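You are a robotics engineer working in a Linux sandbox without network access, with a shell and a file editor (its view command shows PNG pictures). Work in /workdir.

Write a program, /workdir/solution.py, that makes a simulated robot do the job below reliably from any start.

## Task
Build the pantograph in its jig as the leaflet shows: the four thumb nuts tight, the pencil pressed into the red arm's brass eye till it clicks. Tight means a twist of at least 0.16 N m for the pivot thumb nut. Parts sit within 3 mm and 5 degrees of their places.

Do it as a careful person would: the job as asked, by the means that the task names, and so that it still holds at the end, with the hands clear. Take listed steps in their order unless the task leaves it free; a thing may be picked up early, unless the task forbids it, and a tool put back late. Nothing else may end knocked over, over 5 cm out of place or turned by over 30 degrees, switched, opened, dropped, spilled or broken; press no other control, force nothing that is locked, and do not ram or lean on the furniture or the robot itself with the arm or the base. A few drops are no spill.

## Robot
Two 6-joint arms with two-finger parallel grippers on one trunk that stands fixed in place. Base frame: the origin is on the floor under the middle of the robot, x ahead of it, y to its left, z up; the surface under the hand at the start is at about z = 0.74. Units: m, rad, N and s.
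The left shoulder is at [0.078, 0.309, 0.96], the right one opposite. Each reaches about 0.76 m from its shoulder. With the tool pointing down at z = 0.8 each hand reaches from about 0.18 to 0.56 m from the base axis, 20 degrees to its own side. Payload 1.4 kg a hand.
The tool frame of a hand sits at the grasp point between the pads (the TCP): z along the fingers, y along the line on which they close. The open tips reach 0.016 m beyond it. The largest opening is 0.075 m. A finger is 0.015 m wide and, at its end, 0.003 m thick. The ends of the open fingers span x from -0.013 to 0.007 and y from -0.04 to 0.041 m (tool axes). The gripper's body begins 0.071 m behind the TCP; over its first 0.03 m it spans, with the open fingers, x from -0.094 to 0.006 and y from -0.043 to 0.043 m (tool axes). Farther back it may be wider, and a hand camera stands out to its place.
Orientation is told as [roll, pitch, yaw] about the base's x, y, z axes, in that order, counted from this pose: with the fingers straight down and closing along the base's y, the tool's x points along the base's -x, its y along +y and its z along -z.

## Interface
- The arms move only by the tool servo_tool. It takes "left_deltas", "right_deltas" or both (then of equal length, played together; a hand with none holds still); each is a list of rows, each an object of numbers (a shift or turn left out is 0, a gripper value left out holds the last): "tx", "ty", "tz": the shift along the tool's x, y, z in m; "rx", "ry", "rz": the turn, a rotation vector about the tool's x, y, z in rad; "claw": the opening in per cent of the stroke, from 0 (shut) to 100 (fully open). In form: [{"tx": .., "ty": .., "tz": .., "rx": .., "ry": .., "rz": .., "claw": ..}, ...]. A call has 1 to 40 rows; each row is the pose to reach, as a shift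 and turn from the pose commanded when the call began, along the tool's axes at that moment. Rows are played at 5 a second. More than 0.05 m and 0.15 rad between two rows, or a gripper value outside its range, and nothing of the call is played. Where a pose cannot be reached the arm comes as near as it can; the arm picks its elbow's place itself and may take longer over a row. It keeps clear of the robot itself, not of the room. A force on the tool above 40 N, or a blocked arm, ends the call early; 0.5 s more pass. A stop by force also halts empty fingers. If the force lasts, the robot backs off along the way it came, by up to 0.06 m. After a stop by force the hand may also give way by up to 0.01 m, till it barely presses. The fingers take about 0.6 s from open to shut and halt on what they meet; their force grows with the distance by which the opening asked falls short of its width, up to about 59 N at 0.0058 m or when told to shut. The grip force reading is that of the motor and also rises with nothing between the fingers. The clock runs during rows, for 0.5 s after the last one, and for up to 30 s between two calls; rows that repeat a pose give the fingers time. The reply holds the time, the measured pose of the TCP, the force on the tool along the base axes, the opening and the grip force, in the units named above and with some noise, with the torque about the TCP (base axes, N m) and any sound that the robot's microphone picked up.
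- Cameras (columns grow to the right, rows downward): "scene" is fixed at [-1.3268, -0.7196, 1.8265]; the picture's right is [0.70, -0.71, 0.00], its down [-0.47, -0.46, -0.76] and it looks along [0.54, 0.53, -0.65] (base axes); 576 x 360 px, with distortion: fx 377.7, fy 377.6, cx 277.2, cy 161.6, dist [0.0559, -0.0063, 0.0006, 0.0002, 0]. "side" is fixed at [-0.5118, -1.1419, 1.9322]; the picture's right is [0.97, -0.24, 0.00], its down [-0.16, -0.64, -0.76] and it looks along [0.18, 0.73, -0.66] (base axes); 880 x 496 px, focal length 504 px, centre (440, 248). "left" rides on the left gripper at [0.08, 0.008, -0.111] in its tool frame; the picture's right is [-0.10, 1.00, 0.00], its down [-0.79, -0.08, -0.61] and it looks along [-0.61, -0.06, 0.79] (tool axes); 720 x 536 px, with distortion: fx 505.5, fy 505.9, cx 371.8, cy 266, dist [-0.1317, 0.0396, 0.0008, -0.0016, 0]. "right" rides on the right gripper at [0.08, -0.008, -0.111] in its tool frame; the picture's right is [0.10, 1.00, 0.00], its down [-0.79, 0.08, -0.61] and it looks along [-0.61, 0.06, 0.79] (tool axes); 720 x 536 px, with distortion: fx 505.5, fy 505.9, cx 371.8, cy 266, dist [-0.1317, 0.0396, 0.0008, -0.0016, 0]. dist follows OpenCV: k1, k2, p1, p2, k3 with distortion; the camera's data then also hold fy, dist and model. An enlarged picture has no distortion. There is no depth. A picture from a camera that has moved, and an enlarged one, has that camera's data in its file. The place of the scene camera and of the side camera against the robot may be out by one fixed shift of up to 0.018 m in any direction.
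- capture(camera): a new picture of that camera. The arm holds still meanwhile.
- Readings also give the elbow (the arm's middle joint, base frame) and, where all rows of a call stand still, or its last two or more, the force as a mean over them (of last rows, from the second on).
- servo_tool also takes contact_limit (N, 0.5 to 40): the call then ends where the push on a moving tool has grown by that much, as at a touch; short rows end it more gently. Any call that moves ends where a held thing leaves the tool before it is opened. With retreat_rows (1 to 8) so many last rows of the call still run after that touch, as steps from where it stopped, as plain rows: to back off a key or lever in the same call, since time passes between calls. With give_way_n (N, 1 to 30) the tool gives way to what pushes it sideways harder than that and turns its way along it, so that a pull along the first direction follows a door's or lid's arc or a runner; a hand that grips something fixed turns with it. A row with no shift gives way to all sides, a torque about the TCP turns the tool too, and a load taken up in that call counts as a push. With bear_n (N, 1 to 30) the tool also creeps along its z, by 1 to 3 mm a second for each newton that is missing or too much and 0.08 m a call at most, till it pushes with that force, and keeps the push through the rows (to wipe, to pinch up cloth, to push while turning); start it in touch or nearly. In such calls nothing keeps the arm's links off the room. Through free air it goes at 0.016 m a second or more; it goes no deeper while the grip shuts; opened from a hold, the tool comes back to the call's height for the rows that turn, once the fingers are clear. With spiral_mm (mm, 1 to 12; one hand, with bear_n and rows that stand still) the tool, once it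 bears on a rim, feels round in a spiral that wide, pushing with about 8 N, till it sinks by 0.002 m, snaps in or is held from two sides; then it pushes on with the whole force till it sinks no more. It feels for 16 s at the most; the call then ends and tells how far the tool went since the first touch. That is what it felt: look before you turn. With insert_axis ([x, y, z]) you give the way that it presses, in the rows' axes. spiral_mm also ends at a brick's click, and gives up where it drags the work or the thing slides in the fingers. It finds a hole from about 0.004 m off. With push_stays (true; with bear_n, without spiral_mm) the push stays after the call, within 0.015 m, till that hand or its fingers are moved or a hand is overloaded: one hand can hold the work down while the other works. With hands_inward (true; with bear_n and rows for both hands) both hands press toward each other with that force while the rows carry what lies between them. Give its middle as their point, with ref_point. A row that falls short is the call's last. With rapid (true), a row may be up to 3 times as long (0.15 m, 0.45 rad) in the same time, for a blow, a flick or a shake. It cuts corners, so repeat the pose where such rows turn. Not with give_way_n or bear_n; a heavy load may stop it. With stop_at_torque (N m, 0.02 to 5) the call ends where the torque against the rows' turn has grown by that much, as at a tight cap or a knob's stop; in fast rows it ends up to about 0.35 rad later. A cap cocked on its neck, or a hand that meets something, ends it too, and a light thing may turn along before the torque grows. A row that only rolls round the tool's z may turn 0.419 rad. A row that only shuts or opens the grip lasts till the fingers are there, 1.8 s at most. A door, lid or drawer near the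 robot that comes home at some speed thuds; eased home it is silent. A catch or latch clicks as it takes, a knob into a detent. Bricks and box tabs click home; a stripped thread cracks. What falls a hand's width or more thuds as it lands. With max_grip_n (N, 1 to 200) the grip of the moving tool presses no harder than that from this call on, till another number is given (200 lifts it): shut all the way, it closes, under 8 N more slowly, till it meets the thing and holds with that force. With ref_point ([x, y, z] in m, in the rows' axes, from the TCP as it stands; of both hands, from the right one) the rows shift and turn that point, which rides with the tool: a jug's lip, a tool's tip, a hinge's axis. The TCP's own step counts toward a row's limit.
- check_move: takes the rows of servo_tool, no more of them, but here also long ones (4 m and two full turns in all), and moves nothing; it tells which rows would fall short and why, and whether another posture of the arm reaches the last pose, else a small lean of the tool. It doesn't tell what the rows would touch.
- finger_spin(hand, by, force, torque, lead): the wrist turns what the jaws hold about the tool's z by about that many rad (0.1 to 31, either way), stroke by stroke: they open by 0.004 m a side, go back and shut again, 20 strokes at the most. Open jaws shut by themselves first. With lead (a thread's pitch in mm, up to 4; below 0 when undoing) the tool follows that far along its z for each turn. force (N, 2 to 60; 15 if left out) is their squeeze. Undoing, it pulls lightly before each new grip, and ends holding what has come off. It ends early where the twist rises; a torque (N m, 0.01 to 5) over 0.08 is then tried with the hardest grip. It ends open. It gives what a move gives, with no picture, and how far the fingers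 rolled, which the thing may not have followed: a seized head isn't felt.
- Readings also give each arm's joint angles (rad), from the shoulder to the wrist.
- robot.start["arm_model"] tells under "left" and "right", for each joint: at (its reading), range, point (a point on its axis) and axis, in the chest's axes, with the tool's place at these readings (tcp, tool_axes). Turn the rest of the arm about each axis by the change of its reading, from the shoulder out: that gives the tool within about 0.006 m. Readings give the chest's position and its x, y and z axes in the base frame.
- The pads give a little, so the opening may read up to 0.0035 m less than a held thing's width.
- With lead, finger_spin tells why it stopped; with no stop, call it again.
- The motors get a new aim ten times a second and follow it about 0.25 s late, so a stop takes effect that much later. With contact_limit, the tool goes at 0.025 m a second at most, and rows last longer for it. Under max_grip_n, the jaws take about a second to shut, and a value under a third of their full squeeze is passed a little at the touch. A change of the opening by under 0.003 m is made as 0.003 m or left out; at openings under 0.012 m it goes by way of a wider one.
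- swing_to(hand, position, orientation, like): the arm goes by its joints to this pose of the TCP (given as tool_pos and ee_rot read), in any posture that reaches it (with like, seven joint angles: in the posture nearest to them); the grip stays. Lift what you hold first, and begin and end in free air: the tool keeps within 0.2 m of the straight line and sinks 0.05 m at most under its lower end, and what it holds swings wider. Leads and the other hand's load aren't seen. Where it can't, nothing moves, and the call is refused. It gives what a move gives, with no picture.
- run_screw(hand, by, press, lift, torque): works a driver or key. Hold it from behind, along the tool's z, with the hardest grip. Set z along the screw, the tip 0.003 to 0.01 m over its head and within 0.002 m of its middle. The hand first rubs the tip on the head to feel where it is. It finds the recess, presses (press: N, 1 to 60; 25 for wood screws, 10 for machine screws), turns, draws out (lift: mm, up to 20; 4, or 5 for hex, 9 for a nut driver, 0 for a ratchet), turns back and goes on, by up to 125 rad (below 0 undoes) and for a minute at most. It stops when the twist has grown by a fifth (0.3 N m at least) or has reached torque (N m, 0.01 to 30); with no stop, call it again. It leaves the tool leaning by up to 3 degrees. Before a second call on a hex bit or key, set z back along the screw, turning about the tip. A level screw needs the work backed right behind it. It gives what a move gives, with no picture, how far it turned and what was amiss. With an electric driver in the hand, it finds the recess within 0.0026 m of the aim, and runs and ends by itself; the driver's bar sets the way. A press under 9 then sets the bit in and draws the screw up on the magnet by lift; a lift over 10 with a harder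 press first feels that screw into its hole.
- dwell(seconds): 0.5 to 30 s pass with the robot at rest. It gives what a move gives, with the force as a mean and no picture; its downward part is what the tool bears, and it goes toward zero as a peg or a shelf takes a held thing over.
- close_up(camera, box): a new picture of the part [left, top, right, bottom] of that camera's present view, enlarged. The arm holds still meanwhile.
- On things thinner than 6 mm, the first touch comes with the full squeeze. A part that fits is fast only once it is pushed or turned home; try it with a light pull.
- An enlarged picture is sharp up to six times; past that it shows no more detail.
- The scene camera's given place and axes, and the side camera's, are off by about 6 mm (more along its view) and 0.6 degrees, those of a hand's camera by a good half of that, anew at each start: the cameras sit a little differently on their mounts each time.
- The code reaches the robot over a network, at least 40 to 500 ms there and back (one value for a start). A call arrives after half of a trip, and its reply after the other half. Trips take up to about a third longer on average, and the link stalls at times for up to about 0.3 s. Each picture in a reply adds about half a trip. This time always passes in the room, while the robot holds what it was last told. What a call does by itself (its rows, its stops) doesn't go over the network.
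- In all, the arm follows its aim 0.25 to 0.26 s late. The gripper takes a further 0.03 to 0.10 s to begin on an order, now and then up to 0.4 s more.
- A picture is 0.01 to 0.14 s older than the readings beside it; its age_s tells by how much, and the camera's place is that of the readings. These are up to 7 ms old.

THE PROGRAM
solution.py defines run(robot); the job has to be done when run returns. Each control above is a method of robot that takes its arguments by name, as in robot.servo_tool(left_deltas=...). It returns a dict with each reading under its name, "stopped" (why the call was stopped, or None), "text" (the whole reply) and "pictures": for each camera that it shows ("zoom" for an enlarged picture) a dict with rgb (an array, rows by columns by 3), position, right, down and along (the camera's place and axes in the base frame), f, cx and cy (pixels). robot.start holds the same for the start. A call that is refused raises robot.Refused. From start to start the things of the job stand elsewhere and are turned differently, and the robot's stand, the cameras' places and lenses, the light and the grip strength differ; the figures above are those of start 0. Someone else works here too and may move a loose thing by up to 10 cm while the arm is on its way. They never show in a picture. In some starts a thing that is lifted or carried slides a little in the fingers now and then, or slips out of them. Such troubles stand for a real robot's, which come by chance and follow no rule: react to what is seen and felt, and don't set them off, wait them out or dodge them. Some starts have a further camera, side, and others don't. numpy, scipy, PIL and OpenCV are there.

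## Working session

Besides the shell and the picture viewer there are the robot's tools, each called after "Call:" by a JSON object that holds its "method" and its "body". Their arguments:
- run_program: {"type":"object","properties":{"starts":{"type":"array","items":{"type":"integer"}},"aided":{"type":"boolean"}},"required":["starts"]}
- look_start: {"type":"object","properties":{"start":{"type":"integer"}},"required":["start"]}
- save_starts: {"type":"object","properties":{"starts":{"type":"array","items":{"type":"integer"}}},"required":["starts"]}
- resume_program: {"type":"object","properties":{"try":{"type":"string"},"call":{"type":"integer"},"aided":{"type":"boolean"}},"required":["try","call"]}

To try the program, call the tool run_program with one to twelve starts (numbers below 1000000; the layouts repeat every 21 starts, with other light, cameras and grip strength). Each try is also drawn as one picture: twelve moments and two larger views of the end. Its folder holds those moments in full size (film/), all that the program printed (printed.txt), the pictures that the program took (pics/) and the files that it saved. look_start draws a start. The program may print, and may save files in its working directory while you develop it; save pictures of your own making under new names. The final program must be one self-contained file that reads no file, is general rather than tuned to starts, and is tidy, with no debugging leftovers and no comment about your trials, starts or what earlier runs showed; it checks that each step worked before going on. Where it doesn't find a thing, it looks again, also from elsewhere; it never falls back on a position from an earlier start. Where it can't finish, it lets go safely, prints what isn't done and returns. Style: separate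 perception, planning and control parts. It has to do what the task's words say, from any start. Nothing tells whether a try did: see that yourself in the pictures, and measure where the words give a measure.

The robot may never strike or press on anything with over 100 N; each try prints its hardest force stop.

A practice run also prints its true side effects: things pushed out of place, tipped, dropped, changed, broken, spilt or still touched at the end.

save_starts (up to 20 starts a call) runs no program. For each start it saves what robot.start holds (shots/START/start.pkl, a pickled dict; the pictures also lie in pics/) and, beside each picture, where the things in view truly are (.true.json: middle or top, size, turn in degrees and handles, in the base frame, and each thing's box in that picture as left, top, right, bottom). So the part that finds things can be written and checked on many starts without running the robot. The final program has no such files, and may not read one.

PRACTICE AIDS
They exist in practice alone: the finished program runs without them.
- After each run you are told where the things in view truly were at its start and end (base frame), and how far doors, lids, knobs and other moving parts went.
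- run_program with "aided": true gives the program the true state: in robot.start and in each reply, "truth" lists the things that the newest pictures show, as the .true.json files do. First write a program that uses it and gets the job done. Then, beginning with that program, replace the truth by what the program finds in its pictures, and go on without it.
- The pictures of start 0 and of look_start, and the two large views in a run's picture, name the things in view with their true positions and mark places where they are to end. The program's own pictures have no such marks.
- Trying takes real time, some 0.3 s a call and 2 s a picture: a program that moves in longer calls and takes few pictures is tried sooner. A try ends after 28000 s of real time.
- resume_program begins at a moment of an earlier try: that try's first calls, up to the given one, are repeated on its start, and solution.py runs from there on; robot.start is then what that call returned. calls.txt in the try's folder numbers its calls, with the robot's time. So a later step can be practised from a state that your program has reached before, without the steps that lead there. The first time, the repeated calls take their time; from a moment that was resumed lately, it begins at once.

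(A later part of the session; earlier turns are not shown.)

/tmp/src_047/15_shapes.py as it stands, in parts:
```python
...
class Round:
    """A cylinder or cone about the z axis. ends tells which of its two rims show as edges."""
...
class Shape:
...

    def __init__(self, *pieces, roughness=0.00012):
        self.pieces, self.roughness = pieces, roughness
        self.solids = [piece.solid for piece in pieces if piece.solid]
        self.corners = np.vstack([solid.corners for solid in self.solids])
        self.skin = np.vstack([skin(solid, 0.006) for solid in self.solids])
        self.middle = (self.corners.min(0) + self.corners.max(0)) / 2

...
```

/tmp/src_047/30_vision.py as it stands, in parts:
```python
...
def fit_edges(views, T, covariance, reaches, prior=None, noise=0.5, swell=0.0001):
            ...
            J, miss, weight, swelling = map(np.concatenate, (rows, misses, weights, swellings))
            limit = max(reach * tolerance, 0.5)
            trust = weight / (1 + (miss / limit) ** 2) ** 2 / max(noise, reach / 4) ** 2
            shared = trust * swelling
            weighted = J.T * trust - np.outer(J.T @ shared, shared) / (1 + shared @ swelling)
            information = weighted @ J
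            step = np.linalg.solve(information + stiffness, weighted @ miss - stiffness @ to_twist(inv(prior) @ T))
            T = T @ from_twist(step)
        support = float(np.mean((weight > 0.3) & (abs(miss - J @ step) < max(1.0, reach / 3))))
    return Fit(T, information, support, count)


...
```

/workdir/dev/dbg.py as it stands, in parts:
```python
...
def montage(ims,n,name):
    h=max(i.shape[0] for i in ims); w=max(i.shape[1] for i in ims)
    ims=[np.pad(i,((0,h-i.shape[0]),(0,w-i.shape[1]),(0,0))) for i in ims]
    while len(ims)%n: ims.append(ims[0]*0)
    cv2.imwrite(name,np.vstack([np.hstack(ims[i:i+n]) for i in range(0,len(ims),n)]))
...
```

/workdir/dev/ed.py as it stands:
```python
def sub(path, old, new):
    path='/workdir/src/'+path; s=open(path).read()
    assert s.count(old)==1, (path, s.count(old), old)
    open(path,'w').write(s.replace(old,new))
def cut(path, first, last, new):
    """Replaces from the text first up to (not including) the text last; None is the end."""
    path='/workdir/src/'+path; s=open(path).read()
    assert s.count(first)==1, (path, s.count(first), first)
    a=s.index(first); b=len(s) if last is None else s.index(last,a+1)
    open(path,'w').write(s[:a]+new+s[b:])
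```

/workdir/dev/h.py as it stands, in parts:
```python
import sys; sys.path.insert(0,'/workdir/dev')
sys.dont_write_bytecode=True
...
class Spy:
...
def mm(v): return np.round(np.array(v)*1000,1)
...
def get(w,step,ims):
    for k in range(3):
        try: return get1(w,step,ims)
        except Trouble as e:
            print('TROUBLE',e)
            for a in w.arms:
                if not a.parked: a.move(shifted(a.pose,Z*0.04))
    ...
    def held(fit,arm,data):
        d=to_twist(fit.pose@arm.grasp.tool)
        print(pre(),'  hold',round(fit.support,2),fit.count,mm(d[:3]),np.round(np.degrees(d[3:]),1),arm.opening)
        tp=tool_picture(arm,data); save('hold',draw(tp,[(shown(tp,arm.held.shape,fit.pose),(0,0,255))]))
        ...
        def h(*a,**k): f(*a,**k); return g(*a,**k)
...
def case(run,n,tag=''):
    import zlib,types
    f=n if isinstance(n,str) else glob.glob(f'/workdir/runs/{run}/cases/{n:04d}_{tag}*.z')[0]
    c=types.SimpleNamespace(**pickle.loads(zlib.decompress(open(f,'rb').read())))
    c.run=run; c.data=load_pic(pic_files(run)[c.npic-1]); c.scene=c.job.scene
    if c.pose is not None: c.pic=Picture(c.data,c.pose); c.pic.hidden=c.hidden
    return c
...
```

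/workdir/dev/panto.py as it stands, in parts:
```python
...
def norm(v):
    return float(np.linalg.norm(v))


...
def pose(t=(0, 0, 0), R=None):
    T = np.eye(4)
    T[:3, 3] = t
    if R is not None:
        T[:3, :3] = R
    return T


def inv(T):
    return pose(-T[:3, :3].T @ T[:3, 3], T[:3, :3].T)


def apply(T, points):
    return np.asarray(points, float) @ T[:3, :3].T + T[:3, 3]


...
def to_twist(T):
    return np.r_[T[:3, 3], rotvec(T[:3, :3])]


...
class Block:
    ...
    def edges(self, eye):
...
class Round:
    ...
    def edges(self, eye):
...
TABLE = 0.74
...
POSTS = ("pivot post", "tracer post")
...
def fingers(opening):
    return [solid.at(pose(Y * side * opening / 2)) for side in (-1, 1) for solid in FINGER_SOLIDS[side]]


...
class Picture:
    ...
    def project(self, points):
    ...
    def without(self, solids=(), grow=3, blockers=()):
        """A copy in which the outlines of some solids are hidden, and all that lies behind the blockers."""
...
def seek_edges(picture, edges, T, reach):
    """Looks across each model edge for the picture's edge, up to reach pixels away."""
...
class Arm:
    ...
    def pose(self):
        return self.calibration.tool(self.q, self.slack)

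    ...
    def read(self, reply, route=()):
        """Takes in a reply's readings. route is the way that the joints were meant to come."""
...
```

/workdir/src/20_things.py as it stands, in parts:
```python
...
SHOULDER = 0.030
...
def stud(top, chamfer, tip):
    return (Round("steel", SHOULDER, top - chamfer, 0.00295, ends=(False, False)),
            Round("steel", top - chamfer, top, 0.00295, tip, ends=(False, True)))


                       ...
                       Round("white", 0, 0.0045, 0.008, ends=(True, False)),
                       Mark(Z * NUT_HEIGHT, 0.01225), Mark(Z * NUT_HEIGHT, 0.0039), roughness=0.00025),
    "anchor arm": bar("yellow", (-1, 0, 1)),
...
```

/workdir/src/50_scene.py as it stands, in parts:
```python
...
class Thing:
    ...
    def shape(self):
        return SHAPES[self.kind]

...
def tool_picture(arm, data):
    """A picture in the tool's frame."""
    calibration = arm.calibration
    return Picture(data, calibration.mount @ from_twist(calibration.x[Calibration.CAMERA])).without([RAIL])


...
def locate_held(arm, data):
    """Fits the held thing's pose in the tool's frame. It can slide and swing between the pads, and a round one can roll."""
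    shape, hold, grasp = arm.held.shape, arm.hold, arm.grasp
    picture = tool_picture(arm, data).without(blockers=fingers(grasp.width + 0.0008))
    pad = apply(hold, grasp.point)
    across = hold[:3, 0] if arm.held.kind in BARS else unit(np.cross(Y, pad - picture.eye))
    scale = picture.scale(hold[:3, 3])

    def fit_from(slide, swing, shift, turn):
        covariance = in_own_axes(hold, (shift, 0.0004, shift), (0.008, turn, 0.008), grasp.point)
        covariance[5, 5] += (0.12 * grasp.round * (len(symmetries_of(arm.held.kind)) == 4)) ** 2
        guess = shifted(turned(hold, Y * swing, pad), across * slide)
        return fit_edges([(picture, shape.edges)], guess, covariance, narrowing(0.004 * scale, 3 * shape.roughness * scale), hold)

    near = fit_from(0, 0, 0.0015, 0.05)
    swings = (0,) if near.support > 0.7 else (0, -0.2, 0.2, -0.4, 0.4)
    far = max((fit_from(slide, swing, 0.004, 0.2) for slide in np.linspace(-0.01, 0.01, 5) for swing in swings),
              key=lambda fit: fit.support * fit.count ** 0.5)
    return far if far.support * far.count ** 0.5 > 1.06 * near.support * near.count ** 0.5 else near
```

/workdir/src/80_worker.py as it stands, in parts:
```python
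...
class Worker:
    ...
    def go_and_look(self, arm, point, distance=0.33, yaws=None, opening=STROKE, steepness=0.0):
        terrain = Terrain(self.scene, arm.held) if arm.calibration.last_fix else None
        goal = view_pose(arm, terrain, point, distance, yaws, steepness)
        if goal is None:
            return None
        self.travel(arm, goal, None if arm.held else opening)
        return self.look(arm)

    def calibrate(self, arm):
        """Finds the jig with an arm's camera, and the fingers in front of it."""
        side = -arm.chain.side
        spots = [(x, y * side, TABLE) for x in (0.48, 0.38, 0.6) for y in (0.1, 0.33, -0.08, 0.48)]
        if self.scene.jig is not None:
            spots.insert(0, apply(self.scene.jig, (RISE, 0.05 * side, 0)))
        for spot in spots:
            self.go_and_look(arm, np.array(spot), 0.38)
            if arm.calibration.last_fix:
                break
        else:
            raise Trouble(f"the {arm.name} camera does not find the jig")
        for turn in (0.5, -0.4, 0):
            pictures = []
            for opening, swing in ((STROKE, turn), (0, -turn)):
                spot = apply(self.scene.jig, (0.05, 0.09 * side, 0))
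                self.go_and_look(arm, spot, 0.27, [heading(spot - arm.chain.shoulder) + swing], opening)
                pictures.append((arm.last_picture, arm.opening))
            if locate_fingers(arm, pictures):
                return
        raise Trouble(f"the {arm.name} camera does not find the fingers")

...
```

View /workdir/m1.png

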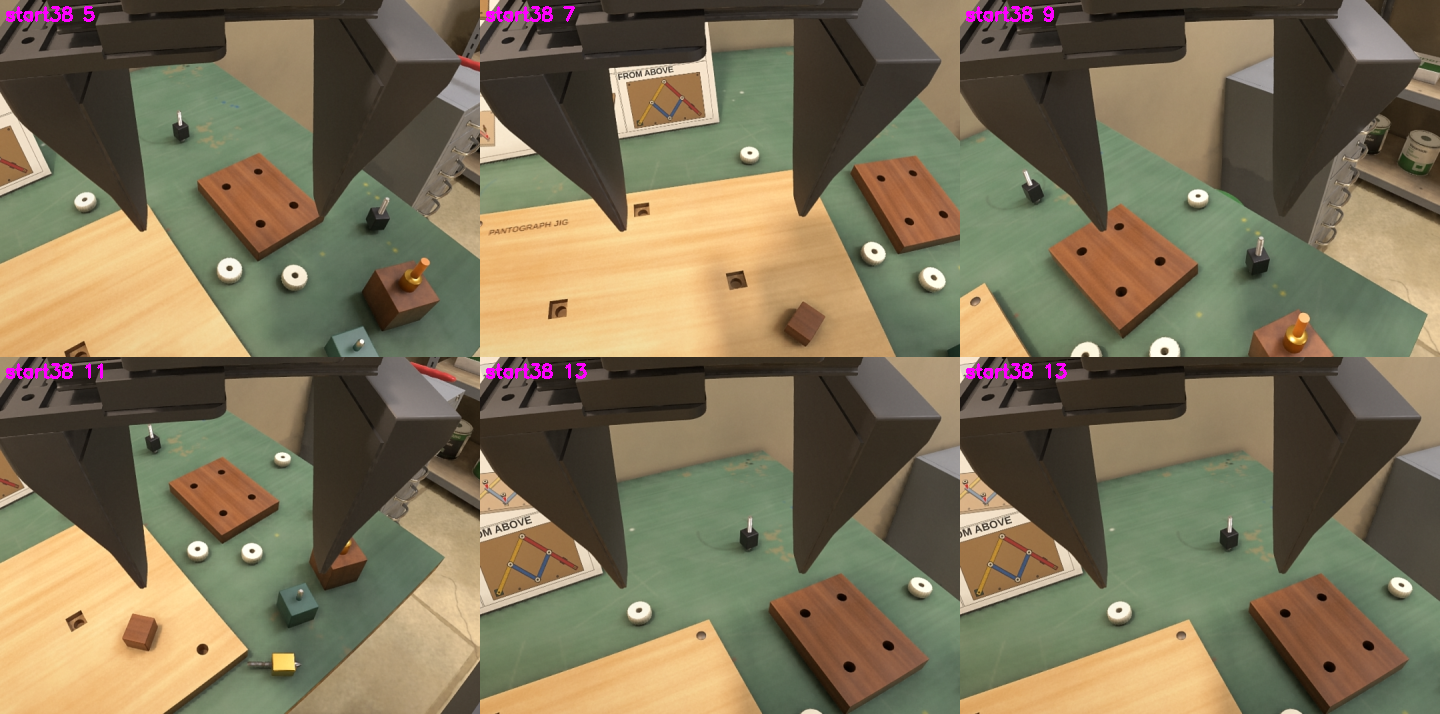

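```bash
cd /workdir; cat > /tmp/e5.py <<'E'
import sys; sys.path.insert(0,'/workdir/dev')
from ed import *
cut('80_worker.py','''        spots = [(x, y * side''','''            if arm.calibration.last_fix:''','''        spots = [(x, y, TABLE) for x in (0.45, 0.36, 0.56) for y in (0.1, 0.33, -0.08, 0.22)]
        if self.scene.jig is not None:
            spots = 4 * [apply(self.scene.jig, (0.08, 0.05 * side, 0))]
        for spot in spots:
            self.go_and_look(arm, spot + self.random.uniform(-1, 1, 3) * (0.03, 0.03, 0), 0.38)
''')
sub('50_scene.py','''    picture = tool_picture(arm, data).without(blockers=fingers(grasp.width + 0.0008))
''','''    pads = fingers(grasp.width + 0.0008)
    picture = tool_picture(arm, data).without(pads if arm.held.kind in POSTS else (), 4, pads)
''')
sub('50_scene.py','''    return far if far.support * far.count ** 0.5 > 1.06 * near.support * near.count ** 0.5 else near''',
'''    better = far.support * far.count ** 0.5 > 1.06 * near.support * near.count ** 0.5
    return far if better and far.support > min(0.7, near.support + 0.15) else near''')
E
python /tmp/e5.py; python dev/build.py; ls dev; cat > dev/h1.py <<'E'
"""Replays locate_held on posts: h1.py glob"""
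exec(open('/workdir/dev/h.py').read())
ims=[];rows=[]
for R in sorted(glob.glob('/workdir/runs/'+sys.argv[1])):
    run=R.split('/')[-1]; old={}
    for l in open(R+'/printed.txt'):
        import re
        m=re.match(r'\[(\d+) \d+s\]   hold (.*)',l)
        if m: old[int(m[1])]=m[2]
    for f in sorted(glob.glob(R+'/cases/*_held.z')):
        c=case(run,f); arm=c.arm
        if arm.held.kind not in POSTS: continue
        fit=locate_held(arm,c.data); d=to_twist(fit.pose@arm.grasp.tool)
        print(run[4:],c.n,f'L{np.degrees(np.arcsin(-(arm.grasp.tool)[2,0])):.0f} w{arm.grasp.width*1000:.0f}','|',old.get(c.n),'|',round(fit.support,2),fit.count,mm(d[:3]),np.round(np.degrees(d[3:]),1))
E
python dev/h1.py '047*' > /tmp/h1.txt; wc -l /tmp/h1.txt; awk -F'|' '{split($2,a," "); split($3,b," "); if (a[1]<0.72 || b[1]<0.72) print}' /tmp/h1.txt | cut -c1-170 | head -70
```

```text
an1.py
an2.py
an3.py
b1.py
b2.py
base0.py
body.pkl
build.py
c1.py
c2.py
c3.py
c4.py
c5.py
cal1.pkl
cal1.py
cal2.py
cal3.py
cal4.py
cal5.py
cov.py
d1.py
d2.py
d3.py
dbg.py
dims.py
ed.py
f1.py
f2.py
f3.py
f4.py
feas.py
fix
geo.py
h.py
j1.py
j2.py
j3.py
jig1.pkl
jigfit0.py
jigfit1.py
k0.py
k1.py
k2.py
k3.py
k4.py
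k5.py
k6.py
kin0.py
lay.py
lg.py
lib.py
m1.py
mo.py
mp.py
n1.py
n2.py
p1.py
p2.py
p3.py
p4.py
panto.py
pd.py
pl
plugs.py
q1.py
q2.py
replay.py
rp.py
rp2.py
s1.py
stiff.py
survey.pkl
t1.py
t10.py
t11.py
t2.py
t3.py
t4.py
t5.py
t6.py
t7.py
t8.py
t9
t9.py
t9s.py
v043
v1.py
world.py
x_nuts.py
145 /tmp/h1.txt
start33 86 L41 w18 | 0.64 83 [-0.4  0.5  0.6] [ 0.2 -0.3 -0.2] 0.0168 | 0.73 66 [-0.4  0.5  0.6] [ 0.3 -0.4 -0.1]
start33 137 L58 w6 | 0.65 85 [3.1 0.4 1.1] [1.3 1.8 0.9] 0.0042 | 0.59 66 [3.3 0.5 0.3] [2.4 2.1 1.4]
start33 211 L58 w6 | 0.66 83 [-1.  -0.2  2.1] [-3.1 13.1 -1.4] 0.0046 | 0.81 58 [1.2 0.4 1. ] [ 0.8 -0.5  0.9]
start33 215 L58 w6 | 0.62 87 [-0.2  0.8  3.6] [2.1 4.8 1.3] 0.0046 | 0.84 57 [1.4 0.8 0.7] [ 1.5 -0.7  0.5]
start34 104 L10 w18 | 0.68 77 [-0.6 -0.3  2.1] [-0.2 -1.9 -0.3] 0.0168 | 0.87 54 [ 2.4 -0.1 -0.8] [ 0.4 -5.5  0. ]
start34 158 L-0 w18 | 0.67 76 [-2.7 -0.4  2.9] [-0.3  2.2 -0.2] 0.0168 | 0.8 51 [-2.3 -0.4  2.4] [-0.2  1.9 -0.2]
start34 164 L-0 w18 | 0.66 77 [-3.5 -0.6  4.3] [0.  4.5 0.1] 0.0168 | 0.78 51 [-2.3 -0.4  2.4] [ 0.   1.9 -0.3]
start34 174 L-0 w18 | 0.58 73 [-8.7 -0.7  5.6] [ -0.2 -22.    0. ] 0.0168 | 0.86 51 [-2.7 -0.4  2.9] [-0.2  2.   0. ]
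start34 180 L-0 w18 | 0.62 77 [-4.9 -0.4  6.9] [-0.3 12.4  0.7] 0.017 | 0.55 51 [-10.3  -0.5   4.9] [ -0.2 -25.4   0. ]
start34 212 L-0 w18 | 0.7 77 [-5.3 -0.8  4. ] [-1.3  4.   0.3] 0.017 | 0.64 56 [-4.6 -0.7  3.1] [-0.7  3.3  0.6]
start34 241 L-0 w18 | 0.66 73 [ 0.8 -0.4 -0.9] [-0.3  0.2 -0.3] 0.0168 | 0.86 50 [ 3.7 -0.2 -3.7] [ 0.2 -2.5  0.1]
start34 244 L-0 w18 | 0.68 75 [ 0.5 -0.4 -0.7] [-0.3  0.8 -0.5] 0.0168 | 0.88 50 [ 2.8 -0.2 -3. ] [ 0.2 -1.5 -0.1]
start34 252 L-0 w18 | 0.67 75 [ 0.2 -0.4 -0.3] [-0.2  1.1 -0.3] 0.0168 | 0.94 49 [ 0.6 -0.4 -0.8] [-0.4  0.6 -0.5]
start34 299 L-0 w18 | 0.7 76 [-3.6 -0.4  3.4] [-0.1  2.2 -0.1] 0.0168 | 0.84 51 [-3.1 -0.4  2.9] [-0.   1.9 -0. ]
start34 305 L-0 w18 | 0.63 76 [-4.4 -0.5  4.6] [-0.   3.3  0.1] 0.0168 | 0.86 51 [-2.9 -0.3  2.8] [-0.2  2.  -0.1]
start34 402 L-44 w6 | 0.7 50 [ 4.3 -0.5 -1.5] [-1.2 -4.3  0.3] 0.0043 | 0.95 21 [-4.1  0.1  1.7] [ 0.1  6.1 -0.1]
start34 405 L-44 w6 | 0.71 51 [ 2.6 -0.6 -1.6] [-1.1 -2.1  0.2] 0.0043 | 0.86 28 [-3.6 -0.3  1.5] [-0.8  5.6  0.1]
start35 132 L58 w6 | 0.64 85 [ 0.7 -0.2 -0.3] [-1.5 -0.  -1.2] 0.0044 | 0.71 59 [ 1.  -0.3 -0.2] [-0.2 -1.5  0.1]
start35 135 L58 w6 | 0.68 85 [ 1.1  0.1 -0.9] [-1.3 -0.9 -1.5] 0.0044 | 0.78 59 [ 0.8 -0.4 -0.3] [-1.8 -0.7 -0.9]
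start36 73 L41 w18 | 0.67 83 [-0.1 -0.2  1.1] [-0.1 -0.7 -0.1] 0.0166 | 0.66 61 [-0.3 -0.2  1.3] [ 0.1 -0.7 -0.1]
start36 76 L41 w18 | 0.65 83 [-0.2 -0.2  1.4] [-0.2 -1.  -0.2] 0.0166 | 0.62 61 [-0.3 -0.3  1.5] [-0.2 -1.   0.1]
start36 97 L46 w18 | 0.61 85 [-2.4 -0.3 -4.3] [-0.3 -1.5 -0.4] 0.0169 | 0.67 58 [-2.3 -0.4 -4.3] [-0.1 -1.5  0.3]
start36 100 L46 w18 | 0.67 85 [-2.3 -0.2 -4.4] [-0.2 -1.4 -0.7] 0.0169 | 0.6 58 [-2.4 -0.3 -4.3] [-0.2 -1.3 -0.2]
start36 122 L41 w18 | 0.6 84 [-0.8  0.4 -1.4] [ 1.1  1.7 -0.8] 0.0169 | 0.58 60 [-1.   0.2 -1.2] [ 0.8  1.6 -0.7]
start36 125 L41 w18 | 0.71 85 [-0.9  0.4 -1.4] [ 1.3  2.1 -0.6] 0.0169 | 0.79 67 [-0.9  0.3 -1.5] [ 1.2  2.1 -0.7]
start36 226 L-0 w18 | 0.6 77 [-6.8 -0.2  6.8] [ 2.   5.9 -0.1] 0.0172 | 0.77 53 [-5.4 -0.1  5.1] [ 1.8  4.7 -0.1]
start36 233 L-0 w18 | 0.68 77 [-10.   -0.3   8.5] [ 1.9 12.  -0.5] 0.0172 | 0.7 54 [-5.7 -0.2  5.4] [1.7 4.7 0. ]
start36 289 L80 w18 | 0.65 75 [ 0.9 -0.1  0.7] [ 0.3 -3.7 -0.2] 0.0172 | 0.78 40 [-1.4 -0.2  1.1] [0.3 4.9 0.5]
start36 309 L58 w6 | 0.65 85 [-0.9 -0.2  1.5] [-1.6  4.6 -1.3] 0.0044 | 0.81 63 [-1.7 -0.2  3.6] [-1.   3.5 -0.6]
start37 80 L41 w18 | 0.71 83 [ 0.2 -0.5 -1.3] [-0.7  1.7  0.2] 0.0168 | 0.6 60 [ 0.3 -0.1 -1.2] [ 0.2  1.3 -0.3]
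start37 83 L41 w18 | 0.65 83 [ 0.3 -0.6 -1.3] [-0.7  1.2  0. ] 0.0168 | 0.66 65 [ 0.2 -0.7 -1.2] [-1.   1.2  0.1]
start37 89 L41 w18 | 0.67 84 [ 0.2 -0.6 -1.2] [-0.8  1.6  0.2] 0.0168 | 0.73 67 [ 0.2 -0.8 -1.1] [-1.1  1.5  0.4]
start37 95 L41 w18 | 0.7 84 [ 0.1 -0.5 -1. ] [-0.4  1.7  0.2] 0.0168 | 0.72 67 [ 0.1 -0.6 -1.1] [-0.7  1.6  0.3]
start37 103 L41 w18 | 0.64 84 [ 0.2 -0.6 -1.3] [-0.8  1.7  0. ] 0.0168 | 0.72 67 [ 0.2 -0.7 -1.2] [-0.9  1.8  0.2]
start37 125 L46 w18 | 0.68 85 [-5.4 -0.2 -3.1] [-0.4 -0.8  0.3] 0.017 | 0.72 61 [-5.3 -0.2 -3.1] [-0.2 -1.2  0.4]
start37 128 L46 w18 | 0.69 85 [-5.2 -0.2 -3.4] [-0.3 -1.1  0.2] 0.017 | 0.74 61 [-5.2 -0.1 -3.3] [-0.2 -1.4  0.2]
start37 156 L41 w6 | 0.73 83 [-0.1  0.6  0.9] [0.8 1.  0.3] 0.0041 | 0.66 59 [0.3 0.8 2.6] [ 0.8 -1.8  0.2]
start37 206 L-90 w18 | 0.71 80 [2.  0.4 1.7] [-0.1  1.  -0. ] 0.0173 | 0.85 53 [2.  0.4 1.8] [-0.3  0.8  0.1]
start37 229 L-44 w6 | 0.56 48 [ 3.3 -0.3 -0.5] [-0.8 -4.6  0.9] 0.0041 | 1.0 16 [-0.4 -0.4 -1.7] [-1.   0.3  1.3]
start38 245 L58 w6 | 0.66 82 [ 0.8 -0.2 -0. ] [-0.7  1.2 -0.3] 0.0043 | 0.78 58 [ 0.8 -0.2  0.3] [-0.7  0.1 -0.4]
start38 417 L-62 w18 | 0.7 73 [-0.9 -0.   0.5] [-0.6 -1.3 -0.6] 0.0171 | 0.93 41 [-0.4 -0.1 -0.6] [-0.1 -0.   0.1]
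start38 437 L-44 w6 | 0.62 42 [-10.6  -1.7  -4.6] [-4.1 10.7  4.5] 0.0041 | 0.77 22 [-11.9  -0.4   0. ] [ 0.5  6.4 -0.2]
start38 446 L-44 w6 | 0.65 46 [-5.8 -1.2 -1.4] [-0.6 10.3  0.6] 0.0041 | 0.6 10 [-11.5  -1.3  -5.1] [-2.7 11.5  2.9]
start38 454 L-44 w6 | 0.69 42 [ 1.9 -1.2  2.1] [-0.5 -1.9  0.6] 0.0041 | 0.79 39 [-5.6 -1.7 -2.2] [-1.5 11.1  1.8]
start38 485 L-0 w18 | 0.68 74 [-7.6 -0.5  6.1] [ -0.2 -22.9  -0.1] 0.0171 | 0.98 48 [-0.9 -0.2  1.1] [-0.4 -2.3  0.3]
start39 83 L50 w18 | 0.68 85 [ 4.  -0.2  1.1] [-0.7  0.5  0.8] 0.0167 | 0.75 65 [ 4.  -0.2  1.1] [-0.8  0.5  0.7]
start39 86 L50 w18 | 0.67 85 [ 4.  -0.2  1. ] [-0.9  0.9  0.9] 0.0167 | 0.78 72 [ 4.  -0.2  1. ] [-0.8  0.9  0.9]
start40 51 L41 w18 | 0.62 82 [ 4.5 -0.   1.5] [-0.1 -7.9  0.8] 0.017 | 0.66 59 [-0.8 -0.1 -1.5] [-0.2 -1.9  0.4]
start40 55 L41 w18 | 0.66 83 [-0.5  0.1 -2. ] [ 0.2 -2.   0.7] 0.017 | 0.53 64 [ 4.8 -0.1  1.1] [-0.3 -8.1  1.1]
start40 74 L46 w18 | 0.71 85 [ 0.2 -0.2 -1. ] [ 0.4  1.3 -0.6] 0.017 | 0.68 62 [ 0.1 -0.3 -0.9] [ 0.5  1.3 -0.4]
start40 77 L46 w18 | 0.64 85 [ 0.3 -0.1 -1.1] [ 0.4  1.3 -0.8] 0.017 | 0.69 61 [ 0.2 -0.2 -1. ] [ 0.4  1.4 -0.8]
start40 243 L90 w18 | 0.64 78 [ 0.8  0.2 -1.2] [0.2 1.4 0.1] 0.0172 | 0.67 48 [ 0.1  0.3 -0.4] [0.1 1.3 0.4]
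start40 264 L58 w6 | 0.78 90 [-1.  -0.2  3.8] [-2.5  4.3 -2. ] 0.0044 | 0.71 48 [-1.  -0.1  4.3] [ 0.   2.3 -0.1]
start40 267 L58 w6 | 0.69 90 [ 0.1 -0.3  2.9] [-3.4  2.7 -2.5] 0.0044 | 0.73 64 [ 0.3 -0.4  2.6] [-3.   3.1 -1.7]
start41 137 L41 w18 | 0.65 83 [-0.6  0.7  0.9] [ 0.2 -1.2 -0.4] 0.0168 | 0.68 66 [-0.5  0.7  0.4] [ 0.8 -0.6  0.1]
start44 116 L58 w6 | 0.63 84 [ 5.9 -0.2  0.7] [0.5 1.4 0.2] 0.0043 | 0.64 70 [ 6.  -0.2  0.6] [0.5 1.5 0.1]
start46 50 L50 w18 | 0.69 88 [-0.4  0.2  0.8] [ 0.8  5.9 -0.5] 0.0169 | 0.6 72 [-0.5  0.2  1. ] [ 0.5  6.  -0.6]
start46 53 L50 w18 | 0.58 85 [ 0.2  0.2 -1. ] [ 0.8 -0.6 -0.2] 0.0169 | 0.55 65 [-0.9  0.3  0.4] [ 1.   9.1 -0.7]
start46 81 L46 w18 | 0.62 85 [ 2.4  0.5 -2. ] [-0.1  1.7 -0.3] 0.0167 | 0.75 63 [ 2.4  0.5 -2. ] [ 0.2  1.8 -0.1]
start46 84 L46 w18 | 0.61 85 [ 2.3  0.5 -2. ] [-0.1  2.2 -0.4] 0.0167 | 0.65 63 [ 2.2  0.6 -1.9] [ 0.   2.4 -0.4]
start46 106 L50 w18 | 0.6 85 [-0.1  0.1 -0.8] [0.2 0.2 0.1] 0.0169 | 0.66 61 [-0.1 -0.  -0.9] [-0.   0.   0.2]
start46 109 L50 w18 | 0.56 85 [-0.   0.1 -1. ] [0.3 0.2 0.2] 0.0169 | 0.72 61 [-0.1  0.  -0.9] [0.1 0.3 0.2]
start48 116 L58 w6 | 0.71 82 [-6.  -0.   1.8] [-2.6  1.  -1. ] 0.0042 | 0.9 58 [-5.8  0.2  1.2] [-2.7  1.  -1.7]
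start48 124 L58 w6 | 0.7 82 [-6.1  0.   2. ] [-2.8  1.3 -1.3] 0.0042 | 0.85 59 [-6.3  0.2  2.6] [-1.6  1.7 -0.8]
start48 131 L58 w6 | 0.7 82 [-5.5 -0.2  0.5] [-4.6  1.1 -2.5] 0.0042 | 0.81 58 [-5.5 -0.1  0.4] [-4.4  1.  -2.5]
```

```bash
cd /workdir; cat > dev/h2.py <<'E'
"""Draws hold fits, supported edges green: h2.py run:call .."""
exec(open('/workdir/dev/h.py').read())
ims=[]
for a in sys.argv[1:]:
    run,n=a.split(':'); run=run if '_' in run else sorted(glob.glob(f'/workdir/runs/*_start{run}/cases'))[-1].split('/')[-2]
    c=case(run,int(n),'held'); arm=c.arm; fit=locate_held(arm,c.data); shape=arm.held.shape
    pads=fingers(arm.grasp.width+0.0008); p=tool_picture(arm,c.data).without(pads,4,pads)
    pts,pix,nor,w=seek_edges(p,shape.edges(apply(inv(fit.pose),p.eye)),fit.pose,2)
    at=p.project(apply(fit.pose,pts)); ok=(w>0.3)&(abs(((pix-at)*nor).sum(1))<1)
    im=np.ascontiguousarray((255*(p.rgb[...,::-1]/255.)**0.6).astype(np.uint8))
    for q,o in zip(at,ok): cv2.circle(im,tuple(np.round(q).astype(int)),2,(0,255,0) if o else (0,0,255),-1)
    im=np.ascontiguousarray(im[::-1,::-1][:,160:560]); d=to_twist(fit.pose@arm.grasp.tool)
    cv2.putText(im,f'{a} {fit.support:.2f} {mm(d[:3])} {np.degrees(d[4]):.0f}',(3,16),0,.5,(0,255,255),2); ims.append(im)
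montage(ims,4,'/workdir/m1.png')
E
python dev/h2.py 46:50 46:53 40:51 40:55 36:122 33:137 37:156 34:180
```

```text
(no output)
```

View /workdir/m1.png

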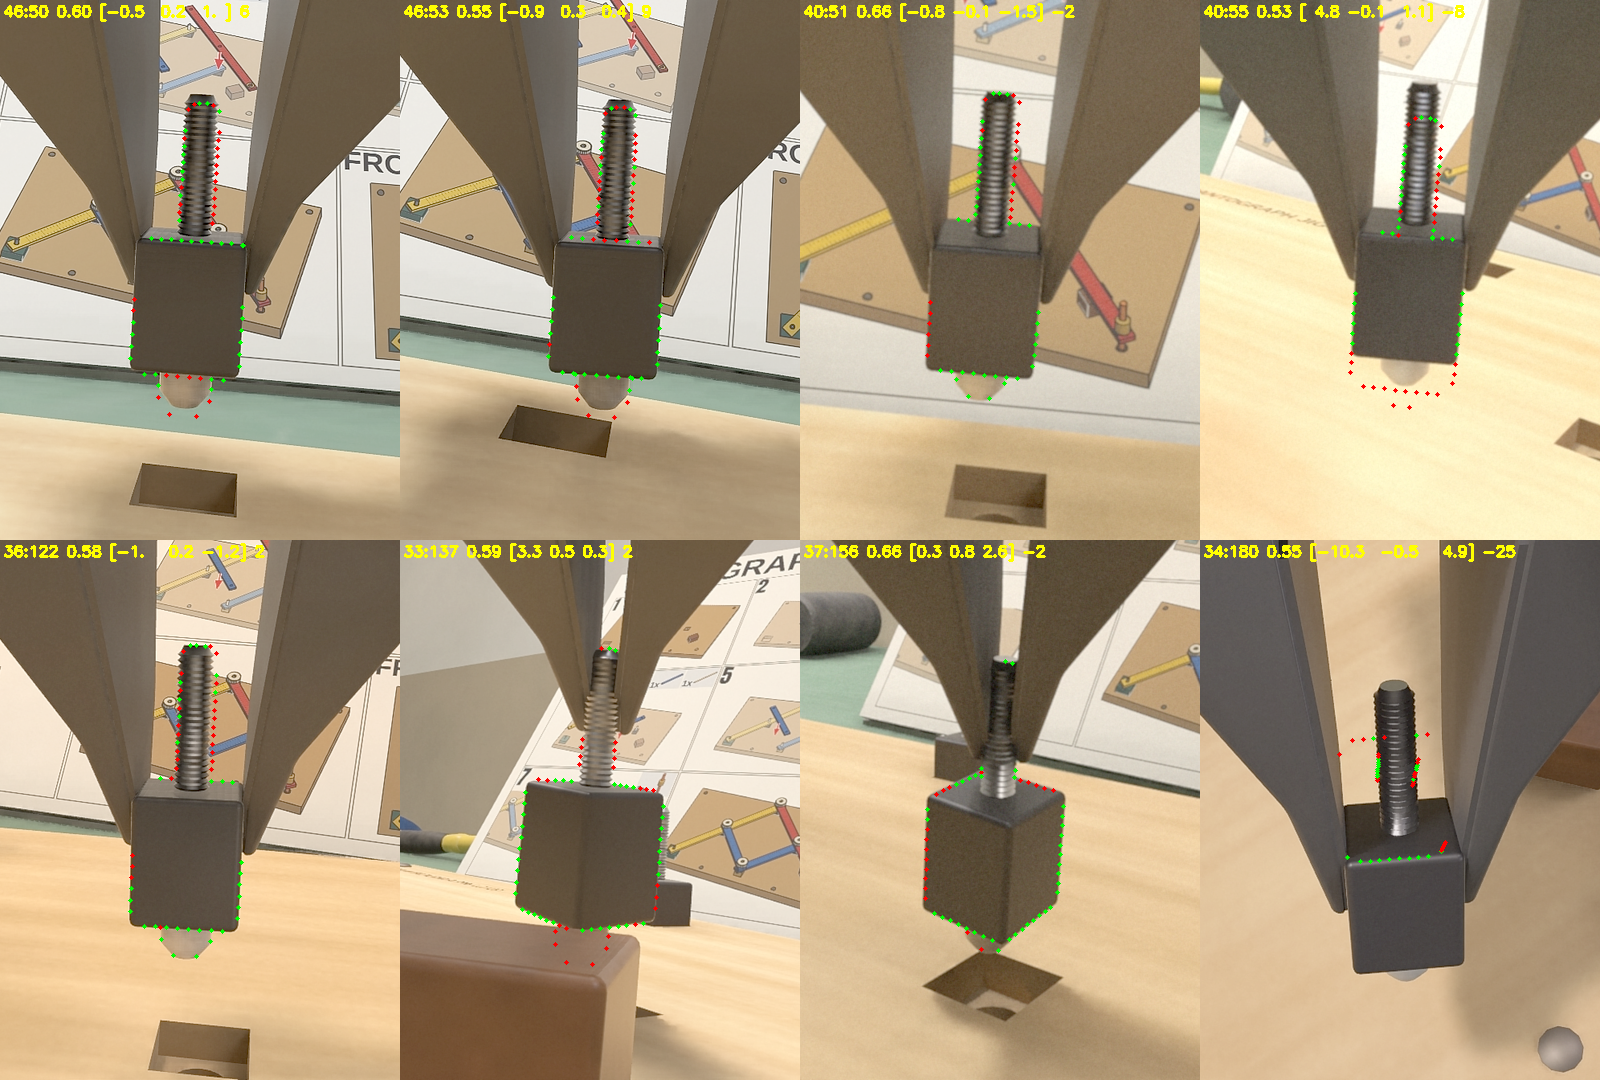

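```bash
cd /workdir; cat > /tmp/e6.py <<'E'
import sys; sys.path.insert(0,'/workdir/dev')
from ed import *
sub('20_things.py','''    return (Round("steel", SHOULDER, top - chamfer, 0.00295, ends=(False, False)),
            Round("steel", top - chamfer, top, 0.00295, tip, ends=(False, True)))''','''    return (Round("steel", SHOULDER, top - chamfer, 0.00275, ends=(False, False)),
            Round("steel", top - chamfer, top, 0.00275, tip, ends=(False, True)))''')
sub('15_shapes.py','roughness=0.00012','roughness=0.0002')
sub('30_vision.py','max(1.0, reach / 3)','max(1.0, reach / 2.2)')
sub('50_scene.py','''    better = far.support * far.count ** 0.5 > 1.06 * near.support * near.count ** 0.5
    return far if better and far.support > min(0.7, near.support + 0.15) else near''','''    return far if far.support * far.count ** 0.5 > 1.06 * near.support * near.count ** 0.5 else near''')
E
python /tmp/e6.py; python dev/build.py; cat > dev/h1.py <<'E'
"""Replays locate_held in sequence: h1.py glob kinds"""
exec(open('/workdir/dev/h.py').read())
import re
ims=[];rows=[]; kinds=sys.argv[2].split(',')
for R in sorted(glob.glob('/workdir/runs/'+sys.argv[1])):
    run=R.split('/')[-1]; old={}; last=None
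    for l in open(R+'/printed.txt'):
        m=re.match(r'\[(\d+) \d+s\]   hold (.*)',l)
        if m: old[int(m[1])]=m[2]
    for f in sorted(glob.glob(R+'/cases/*_held.z')):
        c=case(run,f); arm=c.arm
        if not any(k in arm.held.kind for k in kinds): continue
        same=last is not None and np.allclose(last[0],arm.taken_at)
        if same: arm.hold=last[1]
        fit=locate_held(arm,c.data); d=to_twist(fit.pose@arm.grasp.tool); last=(arm.taken_at,fit.pose if fit.support>0.6 else arm.hold)
        step=to_twist(inv(arm.hold)@fit.pose)
        print(run[4:],c.n,'+' if same else ' ',f'L{np.degrees(np.arcsin(-(arm.grasp.tool)[2,0])):.0f} w{arm.grasp.width*1000:.0f}','|',old.get(c.n),'|',round(fit.support,2),fit.count,mm(d[:3]),np.round(np.degrees(d[3:]),1),'|',round(norm(step[:3])*1000,1))
E
python dev/h1.py '047*' post > /tmp/h1.txt; awk -F'|' '{split($3,b," "); print b[1]}' /tmp/h1.txt | sort -n | awk '{a[NR]=$1} END{print a[1],a[5],a[15],a[int(NR/2)]}'; awk -F'|' '{split($3,b," "); if (b[1]<0.78 || ($1 ~ /\+/ && $4>1.5)) print}' /tmp/h1.txt | cut -c1-170 | head -70
```

```text
0.64 0.68 0.75 0.88
start34 84   L10 w18 | 0.75 77 [-0.2 -0.3  1.9] [-0.1  2.4  0.2] 0.0168 | 0.73 59 [ 3.2 -0.1  3.9] [ 0.5 -9.7 -0.2] | 3.9
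start34 87 + L10 w18 | 0.77 77 [-1.5 -0.4  2.6] [-0.3 -0.1 -0. ] 0.0168 | 0.82 55 [ 2.4 -0.1  0.3] [ 0.5 -7.5 -0.2] | 3.6
start34 135   L-0 w18 | 0.77 75 [-1.9 -0.3  1.9] [-0.3  1.6 -0.5] 0.0168 | 0.64 53 [-1.1 -0.1  1.1] [ 0.2  0.9 -0.1] | 0.6
start34 138 + L-0 w18 | 0.74 76 [-2.2 -0.4  2.3] [-0.1  1.9 -0.5] 0.0168 | 0.7 53 [-1.4 -0.3  1.4] [ 0.3  1.3 -0.1] | 0.4
start34 144 + L-0 w18 | 0.74 76 [-2.5 -0.4  2.6] [-0.2  1.9 -0.4] 0.0168 | 0.75 52 [-0.1 -0.2  0.7] [ 0.5 -1.5 -0.1] | 0.9
start34 152 + L-0 w18 | 0.72 76 [-2.7 -0.4  2.9] [-0.2  2.2 -0.3] 0.0168 | 0.75 53 [-0.9 -0.2  0.8] [0.6 0.8 0. ] | 0.6
start34 158 + L-0 w18 | 0.67 76 [-2.7 -0.4  2.9] [-0.3  2.2 -0.2] 0.0168 | 0.75 53 [-1.  -0.1  0.9] [0.4 0.8 0.1] | 0.2
start34 164 + L-0 w18 | 0.66 77 [-3.5 -0.6  4.3] [0.  4.5 0.1] 0.0168 | 0.7 53 [-0.9 -0.2  0.9] [ 0.5  1.1 -0. ] | 0.2
start34 174 + L-0 w18 | 0.58 73 [-8.7 -0.7  5.6] [ -0.2 -22.    0. ] 0.0168 | 0.74 53 [-1.2 -0.1  1.1] [ 0.3  1.2 -0.1] | 0.4
start34 180 + L-0 w18 | 0.62 77 [-4.9 -0.4  6.9] [-0.3 12.4  0.7] 0.017 | 0.95 55 [ 2.8  0.1 -3.9] [ 0.8  7.  -0. ] | 9.2
start34 212 + L-0 w18 | 0.7 77 [-5.3 -0.8  4. ] [-1.3  4.   0.3] 0.017 | 0.78 49 [-2.4 -0.3  0.6] [-0.5  2.  -0.3] | 1.8
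start34 278   L-0 w18 | 0.77 75 [-2.  -0.2  1.6] [-0.3  1.4 -0.3] 0.017 | 0.76 51 [-1.2 -0.   0.7] [ 0.2  0.6 -0.1] | 0.9
start34 281 + L-0 w18 | 0.72 75 [-2.5 -0.3  2.2] [-0.2  1.7 -0.2] 0.017 | 0.68 53 [-1.6 -0.1  1.3] [0.4 0.9 0. ] | 0.7
start34 299 + L-0 w18 | 0.7 76 [-3.6 -0.4  3.4] [-0.1  2.2 -0.1] 0.0168 | 0.72 53 [-1.9 -0.2  1.7] [0.6 0.9 0.2] | 0.4
start34 402   L-44 w6 | 0.7 50 [ 4.3 -0.5 -1.5] [-1.2 -4.3  0.3] 0.0043 | 0.77 22 [-5.   0.1  4.2] [-0.2  4.8  0.3] | 6.5
start34 417 + L-44 w6 | 0.82 45 [-0.2  0.1  0.7] [ 1.2  3.  -1.7] 0.0043 | 0.95 20 [-7.3  0.   6. ] [ 2.2  5.9 -2.1] | 2.4
start35 253 + L58 w6 | 0.75 85 [ 1.5 -1.   0.2] [-4.5 -5.7 -3.6] 0.0044 | 0.84 57 [ 1.2 -0.9 -0.1] [-1.6 -3.2 -0.9] | 2.0
start36 179   L-44 w6 | 0.77 44 [-1.6  0.4  0.5] [ 2.   7.4 -1.9] 0.0042 | 0.64 44 [ 1.9 -0.5  3.9] [-0.4 12.3  0.5] | 12.1
start36 182 + L-44 w6 | 0.85 34 [-6.6  0.4 -2.3] [ 1.5  6.9 -1.7] 0.0042 | 0.95 20 [-3.5 -0.4  3.9] [-0.9  7.1  1. ] | 9.7
start36 197 + L-44 w6 | 0.84 44 [-4.9 -0.   5.7] [0.2 8.1 0.7] 0.0042 | 0.64 44 [ 0.9 -1.8  6.1] [-4.3 10.5  5.1] | 7.6
start36 223   L-0 w18 | 0.73 77 [-6.  -0.2  5.7] [1.6 5.2 0.1] 0.0172 | 0.76 51 [-0.9  0.3 -0.7] [ 1.6  0.6 -0.3] | 0.8
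start36 233 + L-0 w18 | 0.68 77 [-10.   -0.3   8.5] [ 1.9 12.  -0.5] 0.0172 | 0.81 52 [-1.2  0.2  1.4] [ 1.8 -1.2 -0.3] | 1.7
start36 274 + L-0 w18 | 0.77 73 [-1.2 -0.2  6.1] [-0.6 -1.3  0.3] 0.0169 | 0.75 55 [-2.  -0.2  5.8] [-0.7  0.6  0.1] | 1.7
start36 309 + L58 w6 | 0.65 85 [-0.9 -0.2  1.5] [-1.6  4.6 -1.3] 0.0044 | 0.77 56 [ 0.5 -0.2 -0.2] [ 0.4 -1.5  0.3] | 0.3
start37 103 + L41 w18 | 0.64 84 [ 0.2 -0.6 -1.3] [-0.8  1.7  0. ] 0.0168 | 0.77 66 [ 0.3 -0.3 -1.6] [-0.4  1.8 -0.4] | 0.3
start37 125   L46 w18 | 0.68 85 [-5.4 -0.2 -3.1] [-0.4 -0.8  0.3] 0.017 | 0.77 61 [-5.2 -0.4 -3.3] [-0.6 -1.   0.6] | 2.5
start37 249 + L-44 w6 | 0.75 40 [-5.9  0.1  3.5] [1.7 6.1 0.4] 0.0041 | 0.95 20 [-8.3 -0.2  6.3] [ 1.2  6.5 -0.9] | 5.7
start37 285 + L-0 w18 | 0.74 77 [-6.2 -0.2  6.3] [1.5 4.1 0.2] 0.017 | 0.9 51 [-2.4  0.1  1.5] [ 1.7  1.  -0.1] | 1.6
start38 242   L58 w6 | 0.72 81 [ 0.7 -0.1 -0. ] [-0.6  1.9 -0.4] 0.0043 | 0.76 58 [ 0.9 -0.2  0.4] [-0.8 -0.4 -0.5] | 1.4
start38 446 + L-44 w6 | 0.65 46 [-5.8 -1.2 -1.4] [-0.6 10.3  0.6] 0.0041 | 1.0 11 [-4.1  0.3  4. ] [ 1.5 -1.  -1.5] | 2.9
start38 454 + L-44 w6 | 0.69 42 [ 1.9 -1.2  2.1] [-0.5 -1.9  0.6] 0.0041 | 0.88 16 [-7.9  0.   6.3] [ 1.1  5.3 -1. ] | 5.4
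start38 485 + L-0 w18 | 0.68 74 [-7.6 -0.5  6.1] [ -0.2 -22.9  -0.1] 0.0171 | 0.96 48 [-0.3 -0.1  1.2] [-0.2 -4.2  0.1] | 2.4
start39 135   L-90 w18 | 0.85 80 [0.7 0.3 1.1] [0.1 1.2 0.2] 0.0169 | 0.66 70 [6.3 0.3 6.9] [ -0.1 -28.2   0.6] | 5.0
start46 53 + L50 w18 | 0.58 85 [ 0.2  0.2 -1. ] [ 0.8 -0.6 -0.2] 0.0169 | 0.72 61 [ 0.3  0.3 -1.2] [ 0.4 -0.2 -0.9] | 0.3
```

```bash
cd /workdir; python dev/h2.py 34:84 34:87 34:135 34:174 34:180 39:135 36:223 34:281
```

```text
(no output)
```

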